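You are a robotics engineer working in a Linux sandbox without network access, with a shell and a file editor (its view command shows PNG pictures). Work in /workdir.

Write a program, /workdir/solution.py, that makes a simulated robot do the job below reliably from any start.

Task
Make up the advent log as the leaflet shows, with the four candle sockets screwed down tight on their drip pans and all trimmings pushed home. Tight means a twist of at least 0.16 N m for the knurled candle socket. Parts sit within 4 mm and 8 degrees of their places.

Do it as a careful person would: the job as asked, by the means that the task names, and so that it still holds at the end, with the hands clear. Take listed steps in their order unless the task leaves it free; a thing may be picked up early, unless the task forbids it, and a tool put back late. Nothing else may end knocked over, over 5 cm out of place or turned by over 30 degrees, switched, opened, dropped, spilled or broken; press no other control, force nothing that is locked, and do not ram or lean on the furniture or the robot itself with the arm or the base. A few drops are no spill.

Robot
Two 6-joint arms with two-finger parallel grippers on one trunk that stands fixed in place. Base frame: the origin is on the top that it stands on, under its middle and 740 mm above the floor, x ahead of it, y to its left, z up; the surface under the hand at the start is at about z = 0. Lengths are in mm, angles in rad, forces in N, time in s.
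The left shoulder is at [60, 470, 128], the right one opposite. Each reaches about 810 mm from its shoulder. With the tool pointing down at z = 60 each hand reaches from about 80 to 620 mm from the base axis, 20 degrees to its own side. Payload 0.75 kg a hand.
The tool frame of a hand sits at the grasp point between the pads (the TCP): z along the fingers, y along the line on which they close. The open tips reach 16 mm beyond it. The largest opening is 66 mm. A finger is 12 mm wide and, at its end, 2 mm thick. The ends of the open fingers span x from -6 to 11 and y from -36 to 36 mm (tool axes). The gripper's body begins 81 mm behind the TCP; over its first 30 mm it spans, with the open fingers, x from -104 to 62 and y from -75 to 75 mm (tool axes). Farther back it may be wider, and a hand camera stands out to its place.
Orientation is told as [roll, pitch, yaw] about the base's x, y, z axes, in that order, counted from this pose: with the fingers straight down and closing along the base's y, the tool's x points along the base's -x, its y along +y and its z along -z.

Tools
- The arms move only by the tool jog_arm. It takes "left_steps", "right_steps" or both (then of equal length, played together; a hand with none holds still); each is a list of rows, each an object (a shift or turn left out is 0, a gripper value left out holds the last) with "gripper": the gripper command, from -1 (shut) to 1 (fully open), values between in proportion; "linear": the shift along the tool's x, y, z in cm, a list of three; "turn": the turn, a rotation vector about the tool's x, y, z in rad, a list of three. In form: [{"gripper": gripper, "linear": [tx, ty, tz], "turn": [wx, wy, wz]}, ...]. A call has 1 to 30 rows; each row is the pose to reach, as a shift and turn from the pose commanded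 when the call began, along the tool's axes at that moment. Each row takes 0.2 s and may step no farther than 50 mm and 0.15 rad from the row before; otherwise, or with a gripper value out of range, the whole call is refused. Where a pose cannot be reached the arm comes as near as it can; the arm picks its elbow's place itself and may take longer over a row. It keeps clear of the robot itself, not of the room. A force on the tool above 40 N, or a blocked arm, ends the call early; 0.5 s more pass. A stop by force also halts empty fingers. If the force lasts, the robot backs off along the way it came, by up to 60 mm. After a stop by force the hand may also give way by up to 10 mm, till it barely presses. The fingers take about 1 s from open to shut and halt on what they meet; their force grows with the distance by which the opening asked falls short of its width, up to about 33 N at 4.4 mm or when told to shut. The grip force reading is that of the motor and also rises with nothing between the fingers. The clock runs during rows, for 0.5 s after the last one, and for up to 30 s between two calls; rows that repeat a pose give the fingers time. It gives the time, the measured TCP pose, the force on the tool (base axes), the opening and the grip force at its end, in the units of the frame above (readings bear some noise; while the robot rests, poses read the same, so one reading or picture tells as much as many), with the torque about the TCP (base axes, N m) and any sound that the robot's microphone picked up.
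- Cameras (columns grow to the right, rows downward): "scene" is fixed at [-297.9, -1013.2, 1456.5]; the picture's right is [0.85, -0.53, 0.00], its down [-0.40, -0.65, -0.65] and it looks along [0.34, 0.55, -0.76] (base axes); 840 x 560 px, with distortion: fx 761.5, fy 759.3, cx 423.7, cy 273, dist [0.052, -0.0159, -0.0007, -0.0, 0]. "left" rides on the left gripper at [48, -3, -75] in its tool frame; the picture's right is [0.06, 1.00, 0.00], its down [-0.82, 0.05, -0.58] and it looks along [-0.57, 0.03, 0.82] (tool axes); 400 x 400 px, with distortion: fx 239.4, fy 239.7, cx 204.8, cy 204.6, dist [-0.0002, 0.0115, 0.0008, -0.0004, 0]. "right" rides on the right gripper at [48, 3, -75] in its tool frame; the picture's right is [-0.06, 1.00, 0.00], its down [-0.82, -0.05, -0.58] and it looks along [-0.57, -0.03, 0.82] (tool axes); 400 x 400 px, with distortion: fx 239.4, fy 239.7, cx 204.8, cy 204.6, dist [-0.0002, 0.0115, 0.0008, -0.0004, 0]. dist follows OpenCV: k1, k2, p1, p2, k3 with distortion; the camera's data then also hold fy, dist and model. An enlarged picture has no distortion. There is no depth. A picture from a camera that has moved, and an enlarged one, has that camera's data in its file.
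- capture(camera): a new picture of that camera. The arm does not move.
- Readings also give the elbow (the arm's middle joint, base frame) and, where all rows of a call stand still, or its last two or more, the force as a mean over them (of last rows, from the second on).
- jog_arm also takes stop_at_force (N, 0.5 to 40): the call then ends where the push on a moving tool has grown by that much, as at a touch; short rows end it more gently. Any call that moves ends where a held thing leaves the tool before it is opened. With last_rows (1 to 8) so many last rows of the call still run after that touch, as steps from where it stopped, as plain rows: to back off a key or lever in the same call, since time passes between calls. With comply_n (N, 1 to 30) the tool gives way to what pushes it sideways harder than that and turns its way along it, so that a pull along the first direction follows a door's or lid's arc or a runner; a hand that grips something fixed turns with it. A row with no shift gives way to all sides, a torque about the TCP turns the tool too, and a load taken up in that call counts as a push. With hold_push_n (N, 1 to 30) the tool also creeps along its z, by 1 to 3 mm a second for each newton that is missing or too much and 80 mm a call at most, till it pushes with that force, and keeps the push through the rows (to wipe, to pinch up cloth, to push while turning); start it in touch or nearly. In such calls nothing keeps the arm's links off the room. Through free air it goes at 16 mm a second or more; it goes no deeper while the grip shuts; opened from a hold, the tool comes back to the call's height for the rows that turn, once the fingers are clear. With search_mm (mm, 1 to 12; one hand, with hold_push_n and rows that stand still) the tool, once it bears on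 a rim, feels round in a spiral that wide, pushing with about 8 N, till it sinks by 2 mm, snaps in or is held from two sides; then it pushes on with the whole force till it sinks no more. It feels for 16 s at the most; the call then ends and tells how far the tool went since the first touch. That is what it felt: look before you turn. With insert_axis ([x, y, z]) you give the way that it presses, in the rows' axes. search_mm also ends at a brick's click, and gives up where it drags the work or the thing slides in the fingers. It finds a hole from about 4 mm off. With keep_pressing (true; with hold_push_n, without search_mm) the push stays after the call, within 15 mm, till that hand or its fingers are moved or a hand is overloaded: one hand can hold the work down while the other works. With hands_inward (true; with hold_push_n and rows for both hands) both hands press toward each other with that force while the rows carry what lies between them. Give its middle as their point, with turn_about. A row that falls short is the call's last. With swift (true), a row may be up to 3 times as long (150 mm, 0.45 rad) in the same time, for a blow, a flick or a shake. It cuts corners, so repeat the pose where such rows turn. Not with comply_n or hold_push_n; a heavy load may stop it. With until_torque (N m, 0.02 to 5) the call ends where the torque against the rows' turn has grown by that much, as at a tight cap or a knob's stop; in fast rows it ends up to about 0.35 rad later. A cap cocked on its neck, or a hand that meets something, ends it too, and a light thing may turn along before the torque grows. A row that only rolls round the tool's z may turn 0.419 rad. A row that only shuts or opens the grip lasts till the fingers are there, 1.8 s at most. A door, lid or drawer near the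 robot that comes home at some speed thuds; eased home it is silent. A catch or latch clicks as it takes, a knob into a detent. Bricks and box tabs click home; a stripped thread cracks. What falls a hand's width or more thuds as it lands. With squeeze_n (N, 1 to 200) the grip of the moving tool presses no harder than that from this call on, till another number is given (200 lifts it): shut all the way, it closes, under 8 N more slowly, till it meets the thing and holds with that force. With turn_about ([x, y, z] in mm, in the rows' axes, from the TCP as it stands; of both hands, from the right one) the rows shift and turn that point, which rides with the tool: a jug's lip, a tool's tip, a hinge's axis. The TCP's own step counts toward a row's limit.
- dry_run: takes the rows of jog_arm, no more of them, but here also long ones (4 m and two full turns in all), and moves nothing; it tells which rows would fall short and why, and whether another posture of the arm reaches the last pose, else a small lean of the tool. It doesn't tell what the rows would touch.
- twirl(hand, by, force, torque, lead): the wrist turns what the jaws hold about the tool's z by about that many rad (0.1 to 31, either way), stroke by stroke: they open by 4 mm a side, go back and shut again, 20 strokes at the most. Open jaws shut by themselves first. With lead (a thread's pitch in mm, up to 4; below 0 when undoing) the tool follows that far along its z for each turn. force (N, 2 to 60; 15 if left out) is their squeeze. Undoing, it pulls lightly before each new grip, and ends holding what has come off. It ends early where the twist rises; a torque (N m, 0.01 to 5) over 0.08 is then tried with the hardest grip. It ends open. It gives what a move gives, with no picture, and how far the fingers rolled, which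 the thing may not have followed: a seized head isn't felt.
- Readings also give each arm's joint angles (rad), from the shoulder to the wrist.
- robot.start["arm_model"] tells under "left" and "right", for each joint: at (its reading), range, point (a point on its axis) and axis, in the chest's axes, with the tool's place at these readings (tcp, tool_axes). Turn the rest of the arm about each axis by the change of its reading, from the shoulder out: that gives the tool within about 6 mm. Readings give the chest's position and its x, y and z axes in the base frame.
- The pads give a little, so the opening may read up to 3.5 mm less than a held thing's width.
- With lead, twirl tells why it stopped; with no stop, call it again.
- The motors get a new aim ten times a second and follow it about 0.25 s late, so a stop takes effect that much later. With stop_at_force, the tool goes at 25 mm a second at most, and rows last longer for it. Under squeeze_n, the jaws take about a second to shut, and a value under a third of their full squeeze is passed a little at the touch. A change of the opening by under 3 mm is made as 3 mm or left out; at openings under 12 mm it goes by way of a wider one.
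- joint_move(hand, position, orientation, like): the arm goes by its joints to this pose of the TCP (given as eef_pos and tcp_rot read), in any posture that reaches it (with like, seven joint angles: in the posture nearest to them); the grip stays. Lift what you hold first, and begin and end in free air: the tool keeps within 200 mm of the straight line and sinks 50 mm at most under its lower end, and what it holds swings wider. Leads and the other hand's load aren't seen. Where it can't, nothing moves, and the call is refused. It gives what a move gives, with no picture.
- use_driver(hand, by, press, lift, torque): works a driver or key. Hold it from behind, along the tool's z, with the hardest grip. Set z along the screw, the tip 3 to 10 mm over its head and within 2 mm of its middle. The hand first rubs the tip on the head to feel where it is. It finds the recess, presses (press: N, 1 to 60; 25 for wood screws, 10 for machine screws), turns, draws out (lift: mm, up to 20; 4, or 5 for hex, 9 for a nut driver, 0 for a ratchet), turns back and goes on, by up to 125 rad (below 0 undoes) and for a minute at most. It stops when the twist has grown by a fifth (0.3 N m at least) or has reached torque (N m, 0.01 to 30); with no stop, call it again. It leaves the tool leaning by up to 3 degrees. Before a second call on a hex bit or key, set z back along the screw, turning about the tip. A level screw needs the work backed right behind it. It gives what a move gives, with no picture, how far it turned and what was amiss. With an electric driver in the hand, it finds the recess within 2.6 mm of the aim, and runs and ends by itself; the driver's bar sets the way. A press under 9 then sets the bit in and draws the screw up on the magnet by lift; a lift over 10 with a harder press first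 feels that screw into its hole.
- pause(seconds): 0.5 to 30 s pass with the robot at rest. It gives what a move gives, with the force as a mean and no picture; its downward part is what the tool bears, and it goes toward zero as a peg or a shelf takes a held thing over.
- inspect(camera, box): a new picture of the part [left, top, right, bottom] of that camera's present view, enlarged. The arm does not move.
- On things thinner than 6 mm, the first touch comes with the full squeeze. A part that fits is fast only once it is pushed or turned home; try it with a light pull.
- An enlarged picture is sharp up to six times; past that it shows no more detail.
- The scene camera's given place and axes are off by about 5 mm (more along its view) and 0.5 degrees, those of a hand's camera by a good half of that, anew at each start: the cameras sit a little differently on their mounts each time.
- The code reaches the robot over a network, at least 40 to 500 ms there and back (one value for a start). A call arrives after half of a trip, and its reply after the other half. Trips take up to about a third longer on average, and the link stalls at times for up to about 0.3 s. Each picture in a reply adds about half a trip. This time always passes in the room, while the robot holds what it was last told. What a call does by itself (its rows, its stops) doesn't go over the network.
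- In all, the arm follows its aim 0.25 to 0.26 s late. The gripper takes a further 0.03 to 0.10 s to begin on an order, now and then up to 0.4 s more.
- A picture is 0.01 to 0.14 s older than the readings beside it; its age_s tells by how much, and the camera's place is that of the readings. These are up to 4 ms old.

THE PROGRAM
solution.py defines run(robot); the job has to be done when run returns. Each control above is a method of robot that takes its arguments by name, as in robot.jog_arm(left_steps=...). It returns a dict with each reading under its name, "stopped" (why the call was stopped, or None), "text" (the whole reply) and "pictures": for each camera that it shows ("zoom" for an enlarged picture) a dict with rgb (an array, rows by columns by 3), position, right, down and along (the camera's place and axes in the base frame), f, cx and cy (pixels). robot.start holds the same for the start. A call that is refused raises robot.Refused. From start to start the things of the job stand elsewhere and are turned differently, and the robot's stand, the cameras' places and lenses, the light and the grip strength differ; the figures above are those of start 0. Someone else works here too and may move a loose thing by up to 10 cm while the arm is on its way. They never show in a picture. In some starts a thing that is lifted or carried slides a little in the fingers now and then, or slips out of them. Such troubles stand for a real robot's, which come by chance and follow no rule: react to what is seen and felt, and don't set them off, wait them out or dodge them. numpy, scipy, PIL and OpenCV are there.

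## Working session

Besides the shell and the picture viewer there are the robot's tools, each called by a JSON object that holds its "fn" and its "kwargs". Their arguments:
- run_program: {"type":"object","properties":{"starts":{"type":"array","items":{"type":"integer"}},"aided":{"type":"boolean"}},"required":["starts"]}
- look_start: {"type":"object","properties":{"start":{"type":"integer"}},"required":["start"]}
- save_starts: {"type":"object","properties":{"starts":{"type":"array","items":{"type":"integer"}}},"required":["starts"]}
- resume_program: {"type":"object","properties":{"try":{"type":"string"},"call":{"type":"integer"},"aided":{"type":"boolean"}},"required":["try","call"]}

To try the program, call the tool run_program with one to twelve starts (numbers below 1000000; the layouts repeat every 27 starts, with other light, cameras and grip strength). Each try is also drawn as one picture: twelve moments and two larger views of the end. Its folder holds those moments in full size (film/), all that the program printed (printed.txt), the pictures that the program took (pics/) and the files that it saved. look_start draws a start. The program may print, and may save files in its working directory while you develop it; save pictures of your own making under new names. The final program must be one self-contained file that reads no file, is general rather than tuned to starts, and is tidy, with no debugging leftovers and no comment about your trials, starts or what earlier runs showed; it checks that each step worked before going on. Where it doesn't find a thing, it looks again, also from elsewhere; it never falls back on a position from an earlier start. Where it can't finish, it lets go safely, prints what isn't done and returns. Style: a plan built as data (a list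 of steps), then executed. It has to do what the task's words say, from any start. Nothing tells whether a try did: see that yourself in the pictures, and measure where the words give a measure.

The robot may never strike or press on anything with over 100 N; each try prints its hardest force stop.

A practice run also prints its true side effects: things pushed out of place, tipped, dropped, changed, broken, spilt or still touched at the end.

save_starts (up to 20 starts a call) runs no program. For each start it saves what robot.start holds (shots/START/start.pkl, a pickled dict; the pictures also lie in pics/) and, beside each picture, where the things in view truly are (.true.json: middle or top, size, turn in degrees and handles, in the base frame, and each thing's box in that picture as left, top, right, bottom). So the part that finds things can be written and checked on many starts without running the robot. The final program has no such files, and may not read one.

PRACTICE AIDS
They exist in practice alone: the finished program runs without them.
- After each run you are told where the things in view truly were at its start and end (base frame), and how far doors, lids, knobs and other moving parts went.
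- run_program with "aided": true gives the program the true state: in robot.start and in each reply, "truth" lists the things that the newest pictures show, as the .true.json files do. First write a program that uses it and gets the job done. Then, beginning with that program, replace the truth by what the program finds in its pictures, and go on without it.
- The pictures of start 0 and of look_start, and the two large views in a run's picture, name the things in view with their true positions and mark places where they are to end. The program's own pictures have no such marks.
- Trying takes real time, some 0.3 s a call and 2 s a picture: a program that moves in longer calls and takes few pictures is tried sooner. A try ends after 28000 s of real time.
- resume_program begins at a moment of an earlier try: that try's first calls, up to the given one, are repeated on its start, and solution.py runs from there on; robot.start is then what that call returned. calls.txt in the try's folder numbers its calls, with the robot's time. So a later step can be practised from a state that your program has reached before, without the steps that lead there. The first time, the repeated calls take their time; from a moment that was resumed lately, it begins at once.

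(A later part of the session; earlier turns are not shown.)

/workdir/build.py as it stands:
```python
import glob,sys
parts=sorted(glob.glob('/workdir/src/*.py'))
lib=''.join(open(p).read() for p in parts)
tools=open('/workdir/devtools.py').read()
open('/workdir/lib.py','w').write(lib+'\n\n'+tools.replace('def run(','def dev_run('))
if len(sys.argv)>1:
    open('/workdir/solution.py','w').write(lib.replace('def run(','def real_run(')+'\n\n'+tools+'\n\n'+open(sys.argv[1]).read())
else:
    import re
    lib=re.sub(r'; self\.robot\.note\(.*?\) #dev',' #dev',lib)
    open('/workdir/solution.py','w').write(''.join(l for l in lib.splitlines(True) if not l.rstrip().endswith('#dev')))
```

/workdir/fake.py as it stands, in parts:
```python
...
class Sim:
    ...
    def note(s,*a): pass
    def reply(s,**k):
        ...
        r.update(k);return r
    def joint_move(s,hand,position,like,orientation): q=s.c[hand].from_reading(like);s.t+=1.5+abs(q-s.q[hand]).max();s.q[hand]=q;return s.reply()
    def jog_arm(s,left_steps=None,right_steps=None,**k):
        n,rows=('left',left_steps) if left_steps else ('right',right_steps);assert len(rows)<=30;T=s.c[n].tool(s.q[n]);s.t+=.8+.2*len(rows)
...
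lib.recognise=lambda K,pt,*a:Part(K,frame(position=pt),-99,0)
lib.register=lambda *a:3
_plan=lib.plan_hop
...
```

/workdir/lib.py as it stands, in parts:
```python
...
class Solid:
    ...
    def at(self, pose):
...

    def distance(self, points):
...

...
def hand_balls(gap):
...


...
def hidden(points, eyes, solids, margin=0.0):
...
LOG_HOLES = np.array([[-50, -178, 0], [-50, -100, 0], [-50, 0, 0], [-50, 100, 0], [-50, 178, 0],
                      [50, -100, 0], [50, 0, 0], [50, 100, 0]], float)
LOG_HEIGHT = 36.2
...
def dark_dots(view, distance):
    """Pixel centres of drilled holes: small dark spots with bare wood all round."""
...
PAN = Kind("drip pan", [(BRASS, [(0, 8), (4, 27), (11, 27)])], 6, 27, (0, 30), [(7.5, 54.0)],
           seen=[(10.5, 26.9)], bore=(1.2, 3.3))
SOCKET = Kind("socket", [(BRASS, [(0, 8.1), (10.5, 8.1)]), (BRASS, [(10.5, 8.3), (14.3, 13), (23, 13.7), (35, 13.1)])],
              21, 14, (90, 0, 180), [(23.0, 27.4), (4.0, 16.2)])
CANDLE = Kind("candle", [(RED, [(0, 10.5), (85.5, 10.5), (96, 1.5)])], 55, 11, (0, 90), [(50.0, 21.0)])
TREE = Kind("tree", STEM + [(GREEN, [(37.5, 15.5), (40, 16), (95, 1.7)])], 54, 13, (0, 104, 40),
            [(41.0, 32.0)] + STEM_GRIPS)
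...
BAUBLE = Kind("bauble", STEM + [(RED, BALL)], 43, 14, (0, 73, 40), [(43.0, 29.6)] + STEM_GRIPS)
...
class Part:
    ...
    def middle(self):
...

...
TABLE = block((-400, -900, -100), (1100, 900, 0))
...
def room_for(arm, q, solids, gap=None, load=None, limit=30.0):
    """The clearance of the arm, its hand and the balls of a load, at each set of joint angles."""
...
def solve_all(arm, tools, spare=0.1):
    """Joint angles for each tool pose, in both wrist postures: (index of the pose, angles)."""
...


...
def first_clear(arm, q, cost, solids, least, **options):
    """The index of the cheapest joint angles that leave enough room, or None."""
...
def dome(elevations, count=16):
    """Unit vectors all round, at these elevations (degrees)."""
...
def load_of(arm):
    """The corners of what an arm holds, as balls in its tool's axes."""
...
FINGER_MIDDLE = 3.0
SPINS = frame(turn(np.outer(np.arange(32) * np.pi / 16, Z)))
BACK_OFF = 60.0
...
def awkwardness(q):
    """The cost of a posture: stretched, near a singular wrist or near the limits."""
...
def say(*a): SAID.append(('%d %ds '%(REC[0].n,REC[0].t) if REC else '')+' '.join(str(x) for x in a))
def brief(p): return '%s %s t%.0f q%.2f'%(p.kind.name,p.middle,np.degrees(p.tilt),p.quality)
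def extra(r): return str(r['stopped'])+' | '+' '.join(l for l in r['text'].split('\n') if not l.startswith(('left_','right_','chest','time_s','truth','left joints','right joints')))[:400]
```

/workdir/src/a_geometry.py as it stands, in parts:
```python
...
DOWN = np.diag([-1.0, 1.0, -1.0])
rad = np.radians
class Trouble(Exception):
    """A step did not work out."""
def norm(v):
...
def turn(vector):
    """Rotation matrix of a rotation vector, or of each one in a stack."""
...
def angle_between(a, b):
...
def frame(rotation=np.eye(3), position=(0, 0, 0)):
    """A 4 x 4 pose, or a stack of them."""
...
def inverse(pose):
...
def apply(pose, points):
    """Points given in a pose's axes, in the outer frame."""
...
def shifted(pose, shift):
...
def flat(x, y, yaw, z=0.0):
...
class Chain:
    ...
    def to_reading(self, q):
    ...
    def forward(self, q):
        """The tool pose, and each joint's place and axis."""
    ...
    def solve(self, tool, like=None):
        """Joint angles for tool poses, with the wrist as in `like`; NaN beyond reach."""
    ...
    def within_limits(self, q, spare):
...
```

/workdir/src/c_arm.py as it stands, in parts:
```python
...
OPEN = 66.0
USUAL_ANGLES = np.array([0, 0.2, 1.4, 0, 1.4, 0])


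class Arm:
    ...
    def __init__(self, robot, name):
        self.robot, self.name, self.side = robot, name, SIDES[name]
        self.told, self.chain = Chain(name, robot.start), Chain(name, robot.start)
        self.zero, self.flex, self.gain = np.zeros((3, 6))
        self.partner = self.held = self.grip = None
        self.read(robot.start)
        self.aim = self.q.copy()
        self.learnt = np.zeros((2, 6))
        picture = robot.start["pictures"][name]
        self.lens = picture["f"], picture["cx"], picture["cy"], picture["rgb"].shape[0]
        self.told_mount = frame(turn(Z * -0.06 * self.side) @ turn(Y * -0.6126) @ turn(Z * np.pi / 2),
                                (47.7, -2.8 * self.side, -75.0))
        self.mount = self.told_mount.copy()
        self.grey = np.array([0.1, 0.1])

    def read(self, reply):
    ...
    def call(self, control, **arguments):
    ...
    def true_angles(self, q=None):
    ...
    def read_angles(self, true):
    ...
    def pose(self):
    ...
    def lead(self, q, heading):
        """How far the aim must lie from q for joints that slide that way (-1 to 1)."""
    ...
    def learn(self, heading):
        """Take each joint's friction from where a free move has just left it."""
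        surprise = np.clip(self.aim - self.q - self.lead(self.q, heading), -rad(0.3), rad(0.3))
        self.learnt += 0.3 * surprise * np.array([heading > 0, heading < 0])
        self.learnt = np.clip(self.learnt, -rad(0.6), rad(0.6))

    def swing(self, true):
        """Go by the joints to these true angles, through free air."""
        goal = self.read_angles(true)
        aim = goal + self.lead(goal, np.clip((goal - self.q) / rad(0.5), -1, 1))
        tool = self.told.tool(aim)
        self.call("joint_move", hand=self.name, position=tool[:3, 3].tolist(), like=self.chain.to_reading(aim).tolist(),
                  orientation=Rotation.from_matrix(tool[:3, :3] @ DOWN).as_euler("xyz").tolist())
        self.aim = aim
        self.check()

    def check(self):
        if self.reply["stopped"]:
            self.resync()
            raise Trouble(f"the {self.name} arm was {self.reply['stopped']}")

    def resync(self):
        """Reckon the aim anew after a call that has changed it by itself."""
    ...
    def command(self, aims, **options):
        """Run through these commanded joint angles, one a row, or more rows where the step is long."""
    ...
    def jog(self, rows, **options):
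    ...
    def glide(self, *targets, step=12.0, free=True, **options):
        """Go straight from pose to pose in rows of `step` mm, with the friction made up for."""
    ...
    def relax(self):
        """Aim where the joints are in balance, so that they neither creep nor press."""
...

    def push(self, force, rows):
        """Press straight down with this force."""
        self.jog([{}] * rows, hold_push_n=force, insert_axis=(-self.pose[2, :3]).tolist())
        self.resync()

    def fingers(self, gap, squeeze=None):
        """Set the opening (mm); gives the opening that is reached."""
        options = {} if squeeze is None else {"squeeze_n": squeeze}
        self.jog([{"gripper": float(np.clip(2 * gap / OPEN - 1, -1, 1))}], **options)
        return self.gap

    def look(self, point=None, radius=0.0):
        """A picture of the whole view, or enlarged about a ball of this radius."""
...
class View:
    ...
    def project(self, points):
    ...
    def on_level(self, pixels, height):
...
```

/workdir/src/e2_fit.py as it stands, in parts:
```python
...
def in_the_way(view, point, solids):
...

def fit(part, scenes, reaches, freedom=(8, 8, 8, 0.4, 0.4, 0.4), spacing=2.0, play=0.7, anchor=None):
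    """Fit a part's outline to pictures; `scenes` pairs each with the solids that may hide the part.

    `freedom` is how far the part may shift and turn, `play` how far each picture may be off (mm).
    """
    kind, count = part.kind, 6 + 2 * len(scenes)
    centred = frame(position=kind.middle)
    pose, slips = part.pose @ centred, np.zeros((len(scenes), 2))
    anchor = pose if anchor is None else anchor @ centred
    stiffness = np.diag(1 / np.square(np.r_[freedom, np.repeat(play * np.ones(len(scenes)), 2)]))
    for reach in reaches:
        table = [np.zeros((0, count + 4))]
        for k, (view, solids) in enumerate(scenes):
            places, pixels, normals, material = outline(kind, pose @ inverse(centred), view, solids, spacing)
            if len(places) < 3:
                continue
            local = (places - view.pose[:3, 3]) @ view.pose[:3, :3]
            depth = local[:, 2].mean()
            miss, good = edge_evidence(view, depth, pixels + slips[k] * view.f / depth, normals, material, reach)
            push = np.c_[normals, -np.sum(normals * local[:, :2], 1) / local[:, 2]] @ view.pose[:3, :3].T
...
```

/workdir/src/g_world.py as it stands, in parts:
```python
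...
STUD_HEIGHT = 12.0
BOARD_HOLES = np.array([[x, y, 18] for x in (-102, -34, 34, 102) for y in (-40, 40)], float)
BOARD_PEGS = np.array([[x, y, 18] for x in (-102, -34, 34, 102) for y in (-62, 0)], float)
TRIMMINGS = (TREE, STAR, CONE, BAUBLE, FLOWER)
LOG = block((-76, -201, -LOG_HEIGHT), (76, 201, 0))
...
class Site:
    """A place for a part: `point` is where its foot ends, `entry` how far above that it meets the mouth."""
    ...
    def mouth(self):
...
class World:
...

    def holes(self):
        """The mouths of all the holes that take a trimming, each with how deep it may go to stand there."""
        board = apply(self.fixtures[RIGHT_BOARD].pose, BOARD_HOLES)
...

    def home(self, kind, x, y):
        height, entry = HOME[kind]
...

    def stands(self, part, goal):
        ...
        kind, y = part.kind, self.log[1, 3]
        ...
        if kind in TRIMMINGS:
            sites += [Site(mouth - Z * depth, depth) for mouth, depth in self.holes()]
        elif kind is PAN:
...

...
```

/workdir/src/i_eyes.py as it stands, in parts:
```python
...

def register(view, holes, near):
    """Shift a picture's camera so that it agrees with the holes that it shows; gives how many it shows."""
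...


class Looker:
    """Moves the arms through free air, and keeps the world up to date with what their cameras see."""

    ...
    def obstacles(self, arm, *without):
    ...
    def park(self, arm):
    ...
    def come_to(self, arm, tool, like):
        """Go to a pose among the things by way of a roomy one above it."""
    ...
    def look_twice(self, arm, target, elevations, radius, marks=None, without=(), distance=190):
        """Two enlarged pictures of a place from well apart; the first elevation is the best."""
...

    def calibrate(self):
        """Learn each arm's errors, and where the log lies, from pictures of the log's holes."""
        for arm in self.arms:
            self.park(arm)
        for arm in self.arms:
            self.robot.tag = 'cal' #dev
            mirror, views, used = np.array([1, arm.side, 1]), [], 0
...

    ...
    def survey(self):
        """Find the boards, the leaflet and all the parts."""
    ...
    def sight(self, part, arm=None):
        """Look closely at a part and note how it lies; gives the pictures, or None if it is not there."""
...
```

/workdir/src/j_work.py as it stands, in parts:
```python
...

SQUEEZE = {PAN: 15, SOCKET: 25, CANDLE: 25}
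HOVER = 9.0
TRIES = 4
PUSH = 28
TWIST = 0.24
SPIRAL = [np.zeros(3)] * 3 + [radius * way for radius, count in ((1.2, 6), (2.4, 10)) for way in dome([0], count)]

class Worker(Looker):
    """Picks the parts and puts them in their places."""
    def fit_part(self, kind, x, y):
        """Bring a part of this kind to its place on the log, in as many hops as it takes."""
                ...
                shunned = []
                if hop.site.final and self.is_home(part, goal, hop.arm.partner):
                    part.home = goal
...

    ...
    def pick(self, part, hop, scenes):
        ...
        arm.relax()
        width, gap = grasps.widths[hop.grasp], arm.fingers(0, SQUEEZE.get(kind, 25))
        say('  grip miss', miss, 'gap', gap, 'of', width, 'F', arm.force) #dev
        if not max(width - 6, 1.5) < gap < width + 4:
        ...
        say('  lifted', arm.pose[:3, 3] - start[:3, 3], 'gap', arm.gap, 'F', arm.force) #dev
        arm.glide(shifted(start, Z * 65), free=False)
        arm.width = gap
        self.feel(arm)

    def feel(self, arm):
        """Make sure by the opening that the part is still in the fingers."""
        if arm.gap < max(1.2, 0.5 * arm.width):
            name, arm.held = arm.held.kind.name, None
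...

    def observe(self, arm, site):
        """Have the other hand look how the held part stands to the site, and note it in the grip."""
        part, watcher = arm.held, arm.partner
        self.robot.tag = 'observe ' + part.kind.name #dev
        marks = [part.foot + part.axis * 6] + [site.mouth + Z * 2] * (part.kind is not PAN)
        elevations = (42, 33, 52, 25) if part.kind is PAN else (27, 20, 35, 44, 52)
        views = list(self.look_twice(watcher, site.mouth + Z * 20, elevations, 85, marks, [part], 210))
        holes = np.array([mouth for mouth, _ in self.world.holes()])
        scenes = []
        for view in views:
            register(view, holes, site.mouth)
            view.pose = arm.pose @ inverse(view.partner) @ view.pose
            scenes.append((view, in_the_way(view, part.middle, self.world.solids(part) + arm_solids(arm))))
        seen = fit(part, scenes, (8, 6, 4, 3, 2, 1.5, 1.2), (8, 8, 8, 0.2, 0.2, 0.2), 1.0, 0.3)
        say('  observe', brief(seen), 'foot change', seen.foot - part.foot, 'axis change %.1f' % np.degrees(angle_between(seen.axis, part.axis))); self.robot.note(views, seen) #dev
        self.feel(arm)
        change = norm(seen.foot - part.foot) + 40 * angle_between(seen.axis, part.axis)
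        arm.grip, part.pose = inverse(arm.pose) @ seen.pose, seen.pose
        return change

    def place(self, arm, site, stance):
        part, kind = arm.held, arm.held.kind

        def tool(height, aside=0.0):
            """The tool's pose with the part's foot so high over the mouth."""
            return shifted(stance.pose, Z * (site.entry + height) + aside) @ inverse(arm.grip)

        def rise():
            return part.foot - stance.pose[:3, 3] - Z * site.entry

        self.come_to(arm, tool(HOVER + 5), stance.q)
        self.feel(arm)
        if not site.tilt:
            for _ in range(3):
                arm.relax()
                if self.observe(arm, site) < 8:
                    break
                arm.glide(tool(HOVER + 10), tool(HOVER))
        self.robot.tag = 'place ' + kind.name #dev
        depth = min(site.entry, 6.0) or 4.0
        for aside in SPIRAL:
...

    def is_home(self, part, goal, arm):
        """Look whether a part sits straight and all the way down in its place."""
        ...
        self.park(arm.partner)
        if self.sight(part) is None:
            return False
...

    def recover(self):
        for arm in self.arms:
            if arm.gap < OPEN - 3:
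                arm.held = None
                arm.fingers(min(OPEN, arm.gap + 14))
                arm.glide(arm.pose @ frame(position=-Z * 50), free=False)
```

```bash
cd /workdir; python3 - <<'E'
p='src/c_arm.py';s=open(p).read()
a=s.index('    def push(self');b=s.index('    def fingers(self')
s=s[:a]+'''    def press(self, pose, point, force):
        """Aim at a pose, and lean on it with a force straight down through a point."""
        true = self.chain.solve(pose, self.true_angles())
        _, places, axes = self.chain.forward(true)
        q = self.read_angles(true)
        aim = q + self.lead(q, 0) - np.cross(axes, point - places)[:, 2] * force / 1000 / STIFFNESS
        self.command([(self.aim + aim) / 2] + [aim] * 3)

'''+s[b:]
s=s.replace("USUAL_ANGLES = np.array([0, 0.2, 1.4, 0, 1.4, 0])","USUAL_ANGLES = np.array([0, 0.2, 1.4, 0, 1.4, 0])\nSTIFFNESS = np.array([140.0, 220, 300, 70, 40, 10])")
s=s.replace("self.learnt += 0.3 * surprise","self.learnt += 0.45 * surprise")
a=s.index('    def swing(self');b=s.index('    def check(self')
s=s[:a]+'''    def swing(self, true, splits=2):
        """Go by the joints to these true angles, through free air; if that is refused, by shorter ways."""
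        goal = self.read_angles(true)
        aim = goal + self.lead(goal, np.clip((goal - self.q) / rad(0.5), -1, 1))
        tool = self.told.tool(aim)
        try:
            self.call("joint_move", hand=self.name, position=tool[:3, 3].tolist(),
                      orientation=Rotation.from_matrix(tool[:3, :3] @ DOWN).as_euler("xyz").tolist(),
                      like=self.chain.to_reading(aim).tolist())
        except Trouble:
            if self.aim[4] * aim[4] > 0 and min(abs(self.aim[4]), abs(aim[4])) > 0.2:
                self.command(list(np.linspace(self.aim, aim, 3 + int(14 * np.abs(aim - self.aim).max()))[1:]))
            elif splits:
                self.swing((self.true_angles() + true) / 2, splits - 1)
                self.swing(true, splits - 1)
            else:
                raise
        self.aim = aim
        self.check()

'''+s[b:]
open(p,'w').write(s)

p='src/e2_fit.py';s=open(p).read()
s=s.replace("spacing=2.0, play=0.7, anchor=None):","spacing=2.0, play=0.7, axes=np.eye(3)):")
s=s.replace("`freedom` is how far the part may shift and turn, `play`","`freedom` is how far the part may shift along and turn about `axes`, `play`")
s=s.replace("    anchor = pose if anchor is None else anchor @ centred\n","    anchor, both = pose, np.kron(np.eye(2), axes)\n")
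s=s.replace("    for reach in reaches:\n        table = [np.zeros","    stiffness[:6, :6] = both @ stiffness[:6, :6] @ both.T\n    for reach in reaches:\n        table = [np.zeros")
open(p,'w').write(s)

p='src/g_world.py';s=open(p).read()
s=s.replace("BOARD_HOLES = np.array([[x, y, 18] for x in (-102, -34, 34, 102) for y in (-40, 40)], float)\n","")
a=s.index('    def holes(self');b=s.index('    def home(self')
s=s[:a]+'''    def holes(self, *without):
        """The mouths of the log's empty holes."""
        feet = np.array([part.foot for part in self.parts if part not in without] + [np.zeros(3)])
        holes = apply(self.log, LOG_HOLES)
        return holes[norm(holes[:, None] - Z * 15 - feet).min(1) > 12]

    def move_log(self, change):
        """The log has been shifted, and with it all that stands on it."""
        for part in self.parts:
            if LOG.at(self.log).distance(part.foot) < 25 and part.middle[2] > LOG_HEIGHT:
                part.pose = change @ part.pose
        self.log = change @ self.log

'''+s[b:]
s=s.replace("sites += [Site(mouth - Z * depth, depth) for mouth, depth in self.holes()]","sites += [Site(mouth - Z * 11, 11.0) for mouth in self.holes(part)]")
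open(p,'w').write(s)

p='src/i_eyes.py';s=open(p).read()
a=s.index('def register(');b=s.index('class Looker')
s=s[:a]+'''def misses_in(view, points, pixels):
    """How far pixels lie from where the points should show, in mm across the line of sight."""
    depths = apply(inverse(view.pose), points.reshape(-1, 3))[:, 2].reshape(points.shape[:-1] + (1,))
    return (pixels - view.project(points)) * depths / view.f


def holes_in(view, holes, solids):
    """Which of the holes a picture shows, and at which pixels."""
    eye = view.pose[:3, 3]
    dots = dark_dots(view, norm(view.on_level(np.full(2, len(view.rgb) / 2), LOG_HEIGHT) - eye))
    if len(dots):
        dots = dots[~hidden(view.on_level(dots, LOG_HEIGHT + 2), eye, solids)]
    misses = misses_in(view, holes[:, None], dots)
    hole, dot = np.nonzero(norm(misses) < 25)
    if len(hole):
        misses = misses[hole, dot]
        agreeing = norm(misses[:, None] - misses) < 4
        good = agreeing[np.argmax(agreeing.sum(1) - norm(misses) / 15)]
        hole, dot = hole[good], dot[good]
    return holes[hole], dots[dot]


def socket_in(view, socket, solids):
    """The middle of a socket's mouth, and the pixel at which a picture shows it."""
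    scenes = [(view, in_the_way(view, socket.middle, solids))]
    tries = [fit(Part(SOCKET, shifted(socket.pose, shift)), scenes, (7, 5, 3, 2, 1.5, 1.2),
                 (8, 8, 1, 1e-3, 1e-3, 1e-3), 1.0, 0.05, view.pose[:3, :3])
             for shift in np.r_[[np.zeros(3)], 9 * dome([0], 4)]]
    seen = max(tries, key=lambda part: part.score)
    say('   socket q %.2f' % seen.quality, seen.foot - socket.foot); REC[0].note([view], seen) #dev
    mouths = np.array([apply(part.pose, Z * SOCKET.height) for part in (socket, seen)])
    count = int(seen.quality > 0.15)
    return mouths[:count], view.project(mouths[1:])[:count]


'''+s[b:]
s=s.replace('''    def calibrate(self):''','''    def register(self, views, marks, near):
        """Follow the log by the marks that pictures show, then shift each picture to agree with it at `near`.

        `marks` holds points of the log and their pixels for each picture. Gives the log's change of pose.
        """
        def change_of(values):
            return flat(*(near[:2] + values[:2]), values[2]) @ flat(*-near[:2], 0)

        def misses(values):
            return [misses_in(view, apply(change_of(values), points), pixels) for view, (points, pixels) in zip(views, marks)]

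        values = least_squares(lambda values: np.r_[np.concatenate(misses(values)).ravel(), values / (10, 10, 0.01)],
                               np.zeros(3), loss="soft_l1").x
        if norm(values * (1, 1, 150)) < 2:
            values = np.zeros(3)
        say('   reg', values[:2], '%.2f' % np.degrees(values[2]), [m.round(1).tolist() for m in misses(values)]) #dev
        for view, (points, _), miss in zip(views, marks, misses(values)):
            if len(points):
                view.pose = shifted(view.pose, -view.pose[:3, :2] @ np.average(miss, 0, 1 / (900 + norm(points - near) ** 2)))
        self.world.move_log(change_of(values))
        return change_of(values)

    def calibrate(self):''')
open(p,'w').write(s)

p='src/j_work.py';s=open(p).read()
s=s.replace("SQUEEZE = {PAN: 15, SOCKET: 25, CANDLE: 25}\n","").replace("arm.fingers(0, SQUEEZE.get(kind, 25))","arm.fingers(0)")
s=s.replace("PUSH = 28","PUSH = 30")
s=s.replace("SPIRAL = [np.zeros(3)] * 3 + [radius * way for radius, count in ((1.2, 6), (2.4, 10)) for way in dome([0], count)]","ASIDE = np.r_[np.zeros((3, 3)), 1.2 * dome([0], 5)[[0, 2, 4, 1, 3]]]\nPADS = frame(position=(FINGER_MIDDLE, 0, 7))")
a=s.index('    def observe(self');b=s.index('    def is_home(self')
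s=s[:a]+'''    def observe(self, arm, site):
        """Have the other hand look how the held part stands to the site; gives by how much that is news (mm)."""
        part, world = arm.held, self.world
        self.robot.tag = 'observe ' + part.kind.name #dev
        arm.relax()
        marks = [part.middle] if part.kind is PAN else [site.mouth + Z * 3, site.mouth + Z * 14]
        elevations = (42, 33, 52, 25) if part.kind is PAN else (27, 20, 35, 44, 52)
        views = list(self.look_twice(arm.partner, site.mouth + Z * 20, elevations, 85, marks, [part], 210))
        sockets = [other for other in world.parts if other.kind is SOCKET and norm(other.foot - site.point) < 25]
        if part.kind is CANDLE and sockets:
            marks = [socket_in(view, sockets[0], self.obstacles(arm.partner, sockets[0])) for view in views]
        else:
            marks = [holes_in(view, world.holes(part), self.obstacles(arm.partner)) for view in views]
        change = self.register(views, marks, site.mouth)
        if site.mouth[2] > LOG_HEIGHT / 2:
            site.point = apply(change, site.point)
        part.pose = arm.pose @ arm.grip
        scenes = []
        for view in views:
            view.pose = arm.pose @ inverse(view.partner) @ view.pose
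            scenes.append((view, in_the_way(view, part.middle, self.obstacles(arm.partner, part))))
        self.feel(arm)
        seen = self.fit_held(arm, scenes)
        say('  observe', brief(seen), 'foot change', seen.foot - part.foot, 'axis change %.1f' % np.degrees(angle_between(seen.axis, part.axis)), 'at', seen.foot - site.mouth); self.robot.note(views, seen) #dev
        news = norm(seen.foot - part.foot) + 40 * angle_between(seen.axis, part.axis)
        arm.grip, part.pose = inverse(arm.pose) @ seen.pose, seen.pose
        return news

    def fit_held(self, arm, scenes):
        """Fit the held part, which may have swivelled or slid between the pads."""
        kind, axes, tries = arm.held.kind, arm.pose[:3, :3], []
        for angle, slide in itertools.product(rad([0, -12, 12, -26, 26, -42, 42]), (0, -7, 7)):
            grip = PADS @ frame(turn(Y * angle)) @ inverse(PADS) @ arm.grip @ frame(position=Z * slide)
            part = fit(Part(kind, arm.pose @ grip), scenes, (6, 4, 3, 2), (5, 2, 5, 0.07, 0.15, 0.07), 2.0, 0.5, axes)
            tries.append((part.score - 4 * abs(angle) - 0.15 * abs(slide), part))
        best = max(tries, key=lambda entry: entry[0])[1]
        return fit(best, scenes, (2, 1.5, 1.2, 1.2), (3, 2, 3, 0.04, 0.06, 0.04), 1.0, 0.3, axes)

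    def place(self, arm, site, stance):
        part = arm.held

        def tool(height, aside=0.0):
            """The tool's pose with the part's foot so high over the mouth."""
            return frame(stance.pose[:3, :3], site.mouth + offset + Z * height + aside) @ inverse(arm.grip)

        offset = stance.pose[:3, 3] - site.point
        self.come_to(arm, tool(HOVER + 5), stance.q)
        self.feel(arm)
        if site.tilt:
            arm.glide(tool(-3), step=2.0, free=False)
        else:
            self.enter(arm, site, tool)
        self.robot.tag = 'place ' + part.kind.name #dev
        if site.final and part.kind is SOCKET:
            self.screw(arm, site)
        elif site.final and part.kind is not PAN:
            self.push_home(arm, site, tool)
        self.robot.tag = 'seated ' + part.kind.name; arm.partner.look(site.mouth, 60) #dev
        self.let_go(arm, stance.opening)
        part.pose = frame(stance.pose[:3, :3], site.point + offset)
        self.park(arm.partner)

    def enter(self, arm, site, tool):
        """Line the held part up over the site and lower it until it is seen to have gone in."""
        part = arm.held
        for aside in ASIDE:
            for _ in range(3):
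                if self.observe(arm, site) < 8:
                    break
                self.check_room(arm, tool(HOVER))
                arm.glide(tool(HOVER + 10), tool(HOVER))
            self.robot.tag = 'place ' + part.kind.name #dev
            self.check_room(arm, tool(-site.entry))
            for _ in range(5):
                arm.glide(tool(HOVER + 4, aside), tool(3.0, aside), step=3.0)
                say('  over', part.foot - site.mouth - aside) #dev
                if norm((part.foot - site.mouth - aside)[:2]) < (0.8 if site.entry else 3):
                    break
            if part.kind in (PAN, SOCKET) and site.entry:
                arm.jog([{}] * 10, hold_push_n=8, search_mm=3, insert_axis=(-arm.pose[2, :3]).tolist())
                arm.resync()
                say('  search', part.foot - site.mouth, 'F', arm.force, 'gap', arm.gap, arm.reply['time_s'], extra(arm.reply)[:250]) #dev
            else:
                arm.glide(tool(-5.5 if site.entry else -3, aside), step=1.5, free=False)
                say('  probe', aside, part.foot - site.mouth, 'F', arm.force, 'gap', arm.gap) #dev
            self.feel(arm)
            if not site.entry:
                return
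            self.observe(arm, site)
            x, y, z = part.foot - site.mouth
            if math.hypot(x, y) < 2.5 and z < {PAN: -7, SOCKET: 1}.get(part.kind, -2.2):
                return
            arm.glide(shifted(arm.pose, Z * (HOVER + 3 - z)), step=3.0, free=False)
        raise Trouble(f"the {part.kind.name} finds no way in")

    def check_room(self, arm, tool):
        q = arm.chain.solve(tool, arm.true_angles())
        if not (arm.chain.within_limits(q, 0.03) and room_for(arm, q, self.world.solids(arm.held))[0] > -4):
            raise Trouble(f"the {arm.held.kind.name} sits too askew in the fingers")

    def push_home(self, arm, site, tool):
        part, force = arm.held, 8
        for _ in range(10):
            height = (part.foot - site.mouth)[2]
            arm.press(tool(height - 3), part.foot, force)
            sunk = height - (part.foot - site.mouth)[2]
            say('  press', force, part.foot - site.point, 'F', arm.force, 'gap', arm.gap, 'click' * ('click' in arm.reply['text'])) #dev
            if (sunk < 1 and arm.force[2] > PUSH - 3) or (part.foot - site.point)[2] < -3:
                break
            force += np.clip(PUSH - arm.force[2], -3, 7) * (sunk < 3)
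        arm.press(arm.pose, part.foot, 0)

    def screw(self, arm, site):
        for _ in range(6):
            arm.partner.look(site.mouth, 45) #dev
            arm.call("twirl", hand=arm.name, by=20, force=15, torque=TWIST, lead=1.0)
            arm.resync()
            say('  twirl', arm.pose[:3, 3] - site.point, arm.gap, arm.reply['time_s'], extra(arm.reply)) #dev
            if 'no stop' not in arm.reply['text'] and arm.reply['stopped']:
                return

    def let_go(self, arm, opening):
        arm.relax()
        arm.held = None
        arm.fingers(opening)
        arm.glide(arm.pose @ frame(position=-Z * BACK_OFF), step=7.0, free=False)

    def put_down(self, arm):
        """Lay what an arm holds on a free spot of the table, as low as the grip lets it."""
        part, solids = arm.held, self.obstacles(arm)
        arm.glide(shifted(arm.pose, Z * 40), step=5.0, free=False)
        leans = frame(turn(np.outer(rad([0, -20, 20, -35, 35, -50, 50]), Y)) @ DOWN)
        tools = (SPINS[::2, None] @ leans).reshape(-1, 4, 4)
        balls = np.r_[hand_balls(arm.gap + 14), load_of(arm)]
        lowest = (apply(tools, balls[:, :3])[..., 2] - balls[:, 3]).min(1)
        middles = apply(tools @ arm.grip, part.kind.middle)
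        spots = np.array([[x, y, 0] for x in (180, 220) for y in range(-160, 201, 40)], float)
        shifts = spots[:, None] - middles * (1, 1, 0) + np.outer(1 - lowest, Z)
        tools = shifted(tools, shifts).reshape(-1, 4, 4)
        index, q = solve_all(arm, tools, 0.2)
        cost = apply(tools[index] @ arm.grip, part.kind.middle)[:, 2] / 10 + awkwardness(q)
        best = first_clear(arm, q, cost, [solid for solid in solids if solid is not TABLE], 25, load=load_of(arm))
        if best is not None:
            self.come_to(arm, shifted(tools[index[best]], Z * 15), q[best])
            arm.glide(shifted(tools[index[best]], -Z * 2), step=3.0, free=False)
        self.let_go(arm, min(OPEN, arm.gap + 14))

'''+s[b:]
a=s.index('    def recover(self')
s=s[:a]+'''    def recover(self):
        """After a mishap: empty the hands gently and take them out of the way."""
        for arm in sorted(self.arms, key=lambda arm: arm.pose[2, 3] < 200 and arm.gap < OPEN - 3):
            try:
                if arm.held:
                    self.put_down(arm)
                elif arm.pose[2, 3] < 200 and arm.gap < OPEN - 3:
                    self.let_go(arm, min(OPEN, max(arm.gap, arm.width) + 14))
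                self.park(arm)
            except Trouble as why:
                say(' RECOVER', why) #dev
                continue
'''
s=s.replace('''        self.park(arm)
        self.park(arm.partner)
        if self.sight(part) is None:''','''        if self.sight(part) is None:''').replace("self.is_home(part, goal, hop.arm.partner)","self.is_home(part, goal)").replace("def is_home(self, part, goal, arm)","def is_home(self, part, goal)")
s=s.replace('''        arm.glide(shifted(start, Z * 65), free=False)
        arm.width = gap
''','''        arm.glide(shifted(start, Z * 65), free=False)
''').replace('''        say('  grip miss\'''','''        arm.width = width
        say('  grip miss\'''').replace("if arm.gap < max(1.2, 0.5 * arm.width):","if arm.gap < 0.3 * arm.width:")
open(p,'w').write(s)
p='src/c_arm.py';s=open(p).read()
s=s.replace("        self.partner = self.held = self.grip = None\n","        self.partner = self.held = self.grip = None\n        self.width = 0.0\n");open(p,'w').write(s)
s=open('fake.py').read().replace("lib.register=lambda *a:3","lib.dark_dots=lambda *a:np.zeros((0,2))")
s=s.replace("        return s.reply()\n    def twirl","        if 'search_mm' in k: s.q[n]=s.c[n].solve(shifted(T,-Z*13),s.q[n])\n        return s.reply()\n    def twirl");open('fake.py','w').write(s)
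E
cat > y1.py <<'E'
def dev(robot):
    w=Worker(robot);w.calibrate();w.survey()
    for job in [(PAN,0,50),(SOCKET,0,50),(TREE,50,-100),(BAUBLE,-50,-178),(CANDLE,0,50)]:
        say('JOB',job[0].name,*job[1:])
        try: w.fit_part(*job)
        except Trouble as e:
            say('FAILED',e)
            if job[0] is PAN: break
E
python3 build.py y1.py; python3 fake.py 0 1 2 2>&1 | tail -20
```

```text
1 calls 1144 t 2123 cpu 21 {}
right park from [455.41 -96.56 112.07] to [ 250. -470.  300.] [30. 30. 30. 23. 30. 30. 30. 30. 30. 30. 30. 30. 30.] solid -65 [ 530. -200.    0.] [730. 220. 260.]
right park from [ 453.02 -150.73  137.74] to [ 250. -470.  300.] [30. 30. 30. 30. 30. 30. 30. 30. 30. 30. 30. 30. 30.] solid -78 [-400. -900. -100.] [1100.  900.    0.]
right park from [ 450.62 -204.9   163.42] to [ 250. -470.  300.] [30. 30. 30. 30. 30. 30. 30. 30. 30. 30. 30. 30. 30.] solid -78 [-400. -900. -100.] [1100.  900.    0.]
right park from [ 448.22 -259.08  189.1 ] to [ 250. -470.  300.] [30. 30. 30. 30. 30. 30. 30. 30. 30. 30. 30. 30. 30.] solid -78 [-400. -900. -100.] [1100.  900.    0.]
2 calls 1111 t 2045 cpu 25 {'TROUBLE no clear way for the right arm': 3, 'FAILED star it would not go in place': 1}
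```

```bash
cd /workdir && ls && wc -l src/*.py && cat build.py && cat y1.py
```

```text
__pycache__
bak
build.py
cal0.pkl
cal0.py
cal1.py
cal2.pkl
cal2.py
d.pkl
devtools.py
fake.py
fing.py
fit0.pkl
fr.py
holes.pkl
k1.py
k2.py
k3.py
k4.py
kin.py
lib.py
lib2.py
mont.py
obs.pkl
p1.py
pics
replay.py
runs
sh.py
shots
show.py
solution.py
src
start0
sv.py
t.py
t10.py
t11.py
t12.py
t2.py
t3.py
t4.py
t5.py
t6.py
t7.py
t8.py
t9.py
v
vis0.py
x1.py
x2.py
x2b.py
x3.py
x3b.py
x4.py
xc.py
y1.py
  180 src/a_geometry.py
  110 src/b_solids.py
  215 src/c_arm.py
  113 src/d_calib.py
   89 src/e1_parts.py
  165 src/e2_fit.py
  119 src/e3_survey.py
  124 src/f_motion.py
  107 src/g_world.py
  156 src/h_grasp.py
  237 src/i_eyes.py
  260 src/j_work.py
 1875 total
import glob,sys
parts=sorted(glob.glob('/workdir/src/*.py'))
lib=''.join(open(p).read() for p in parts)
tools=open('/workdir/devtools.py').read()
open('/workdir/lib.py','w').write(lib+'\n\n'+tools.replace('def run(','def dev_run('))
if len(sys.argv)>1:
    open('/workdir/solution.py','w').write(lib.replace('def run(','def real_run(')+'\n\n'+tools+'\n\n'+open(sys.argv[1]).read())
else:
    import re
    lib=re.sub(r'; self\.robot\.note\(.*?\) #dev',' #dev',lib)
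    open('/workdir/solution.py','w').write(''.join(l for l in lib.splitlines(True) if not l.rstrip().endswith('#dev')))
def dev(robot):
    w=Worker(robot);w.calibrate();w.survey()
    for job in [(PAN,0,50),(SOCKET,0,50),(TREE,50,-100),(BAUBLE,-50,-178),(CANDLE,0,50)]:
        say('JOB',job[0].name,*job[1:])
        try: w.fit_part(*job)
        except Trouble as e:
            say('FAILED',e)
            if job[0] is PAN: break
```

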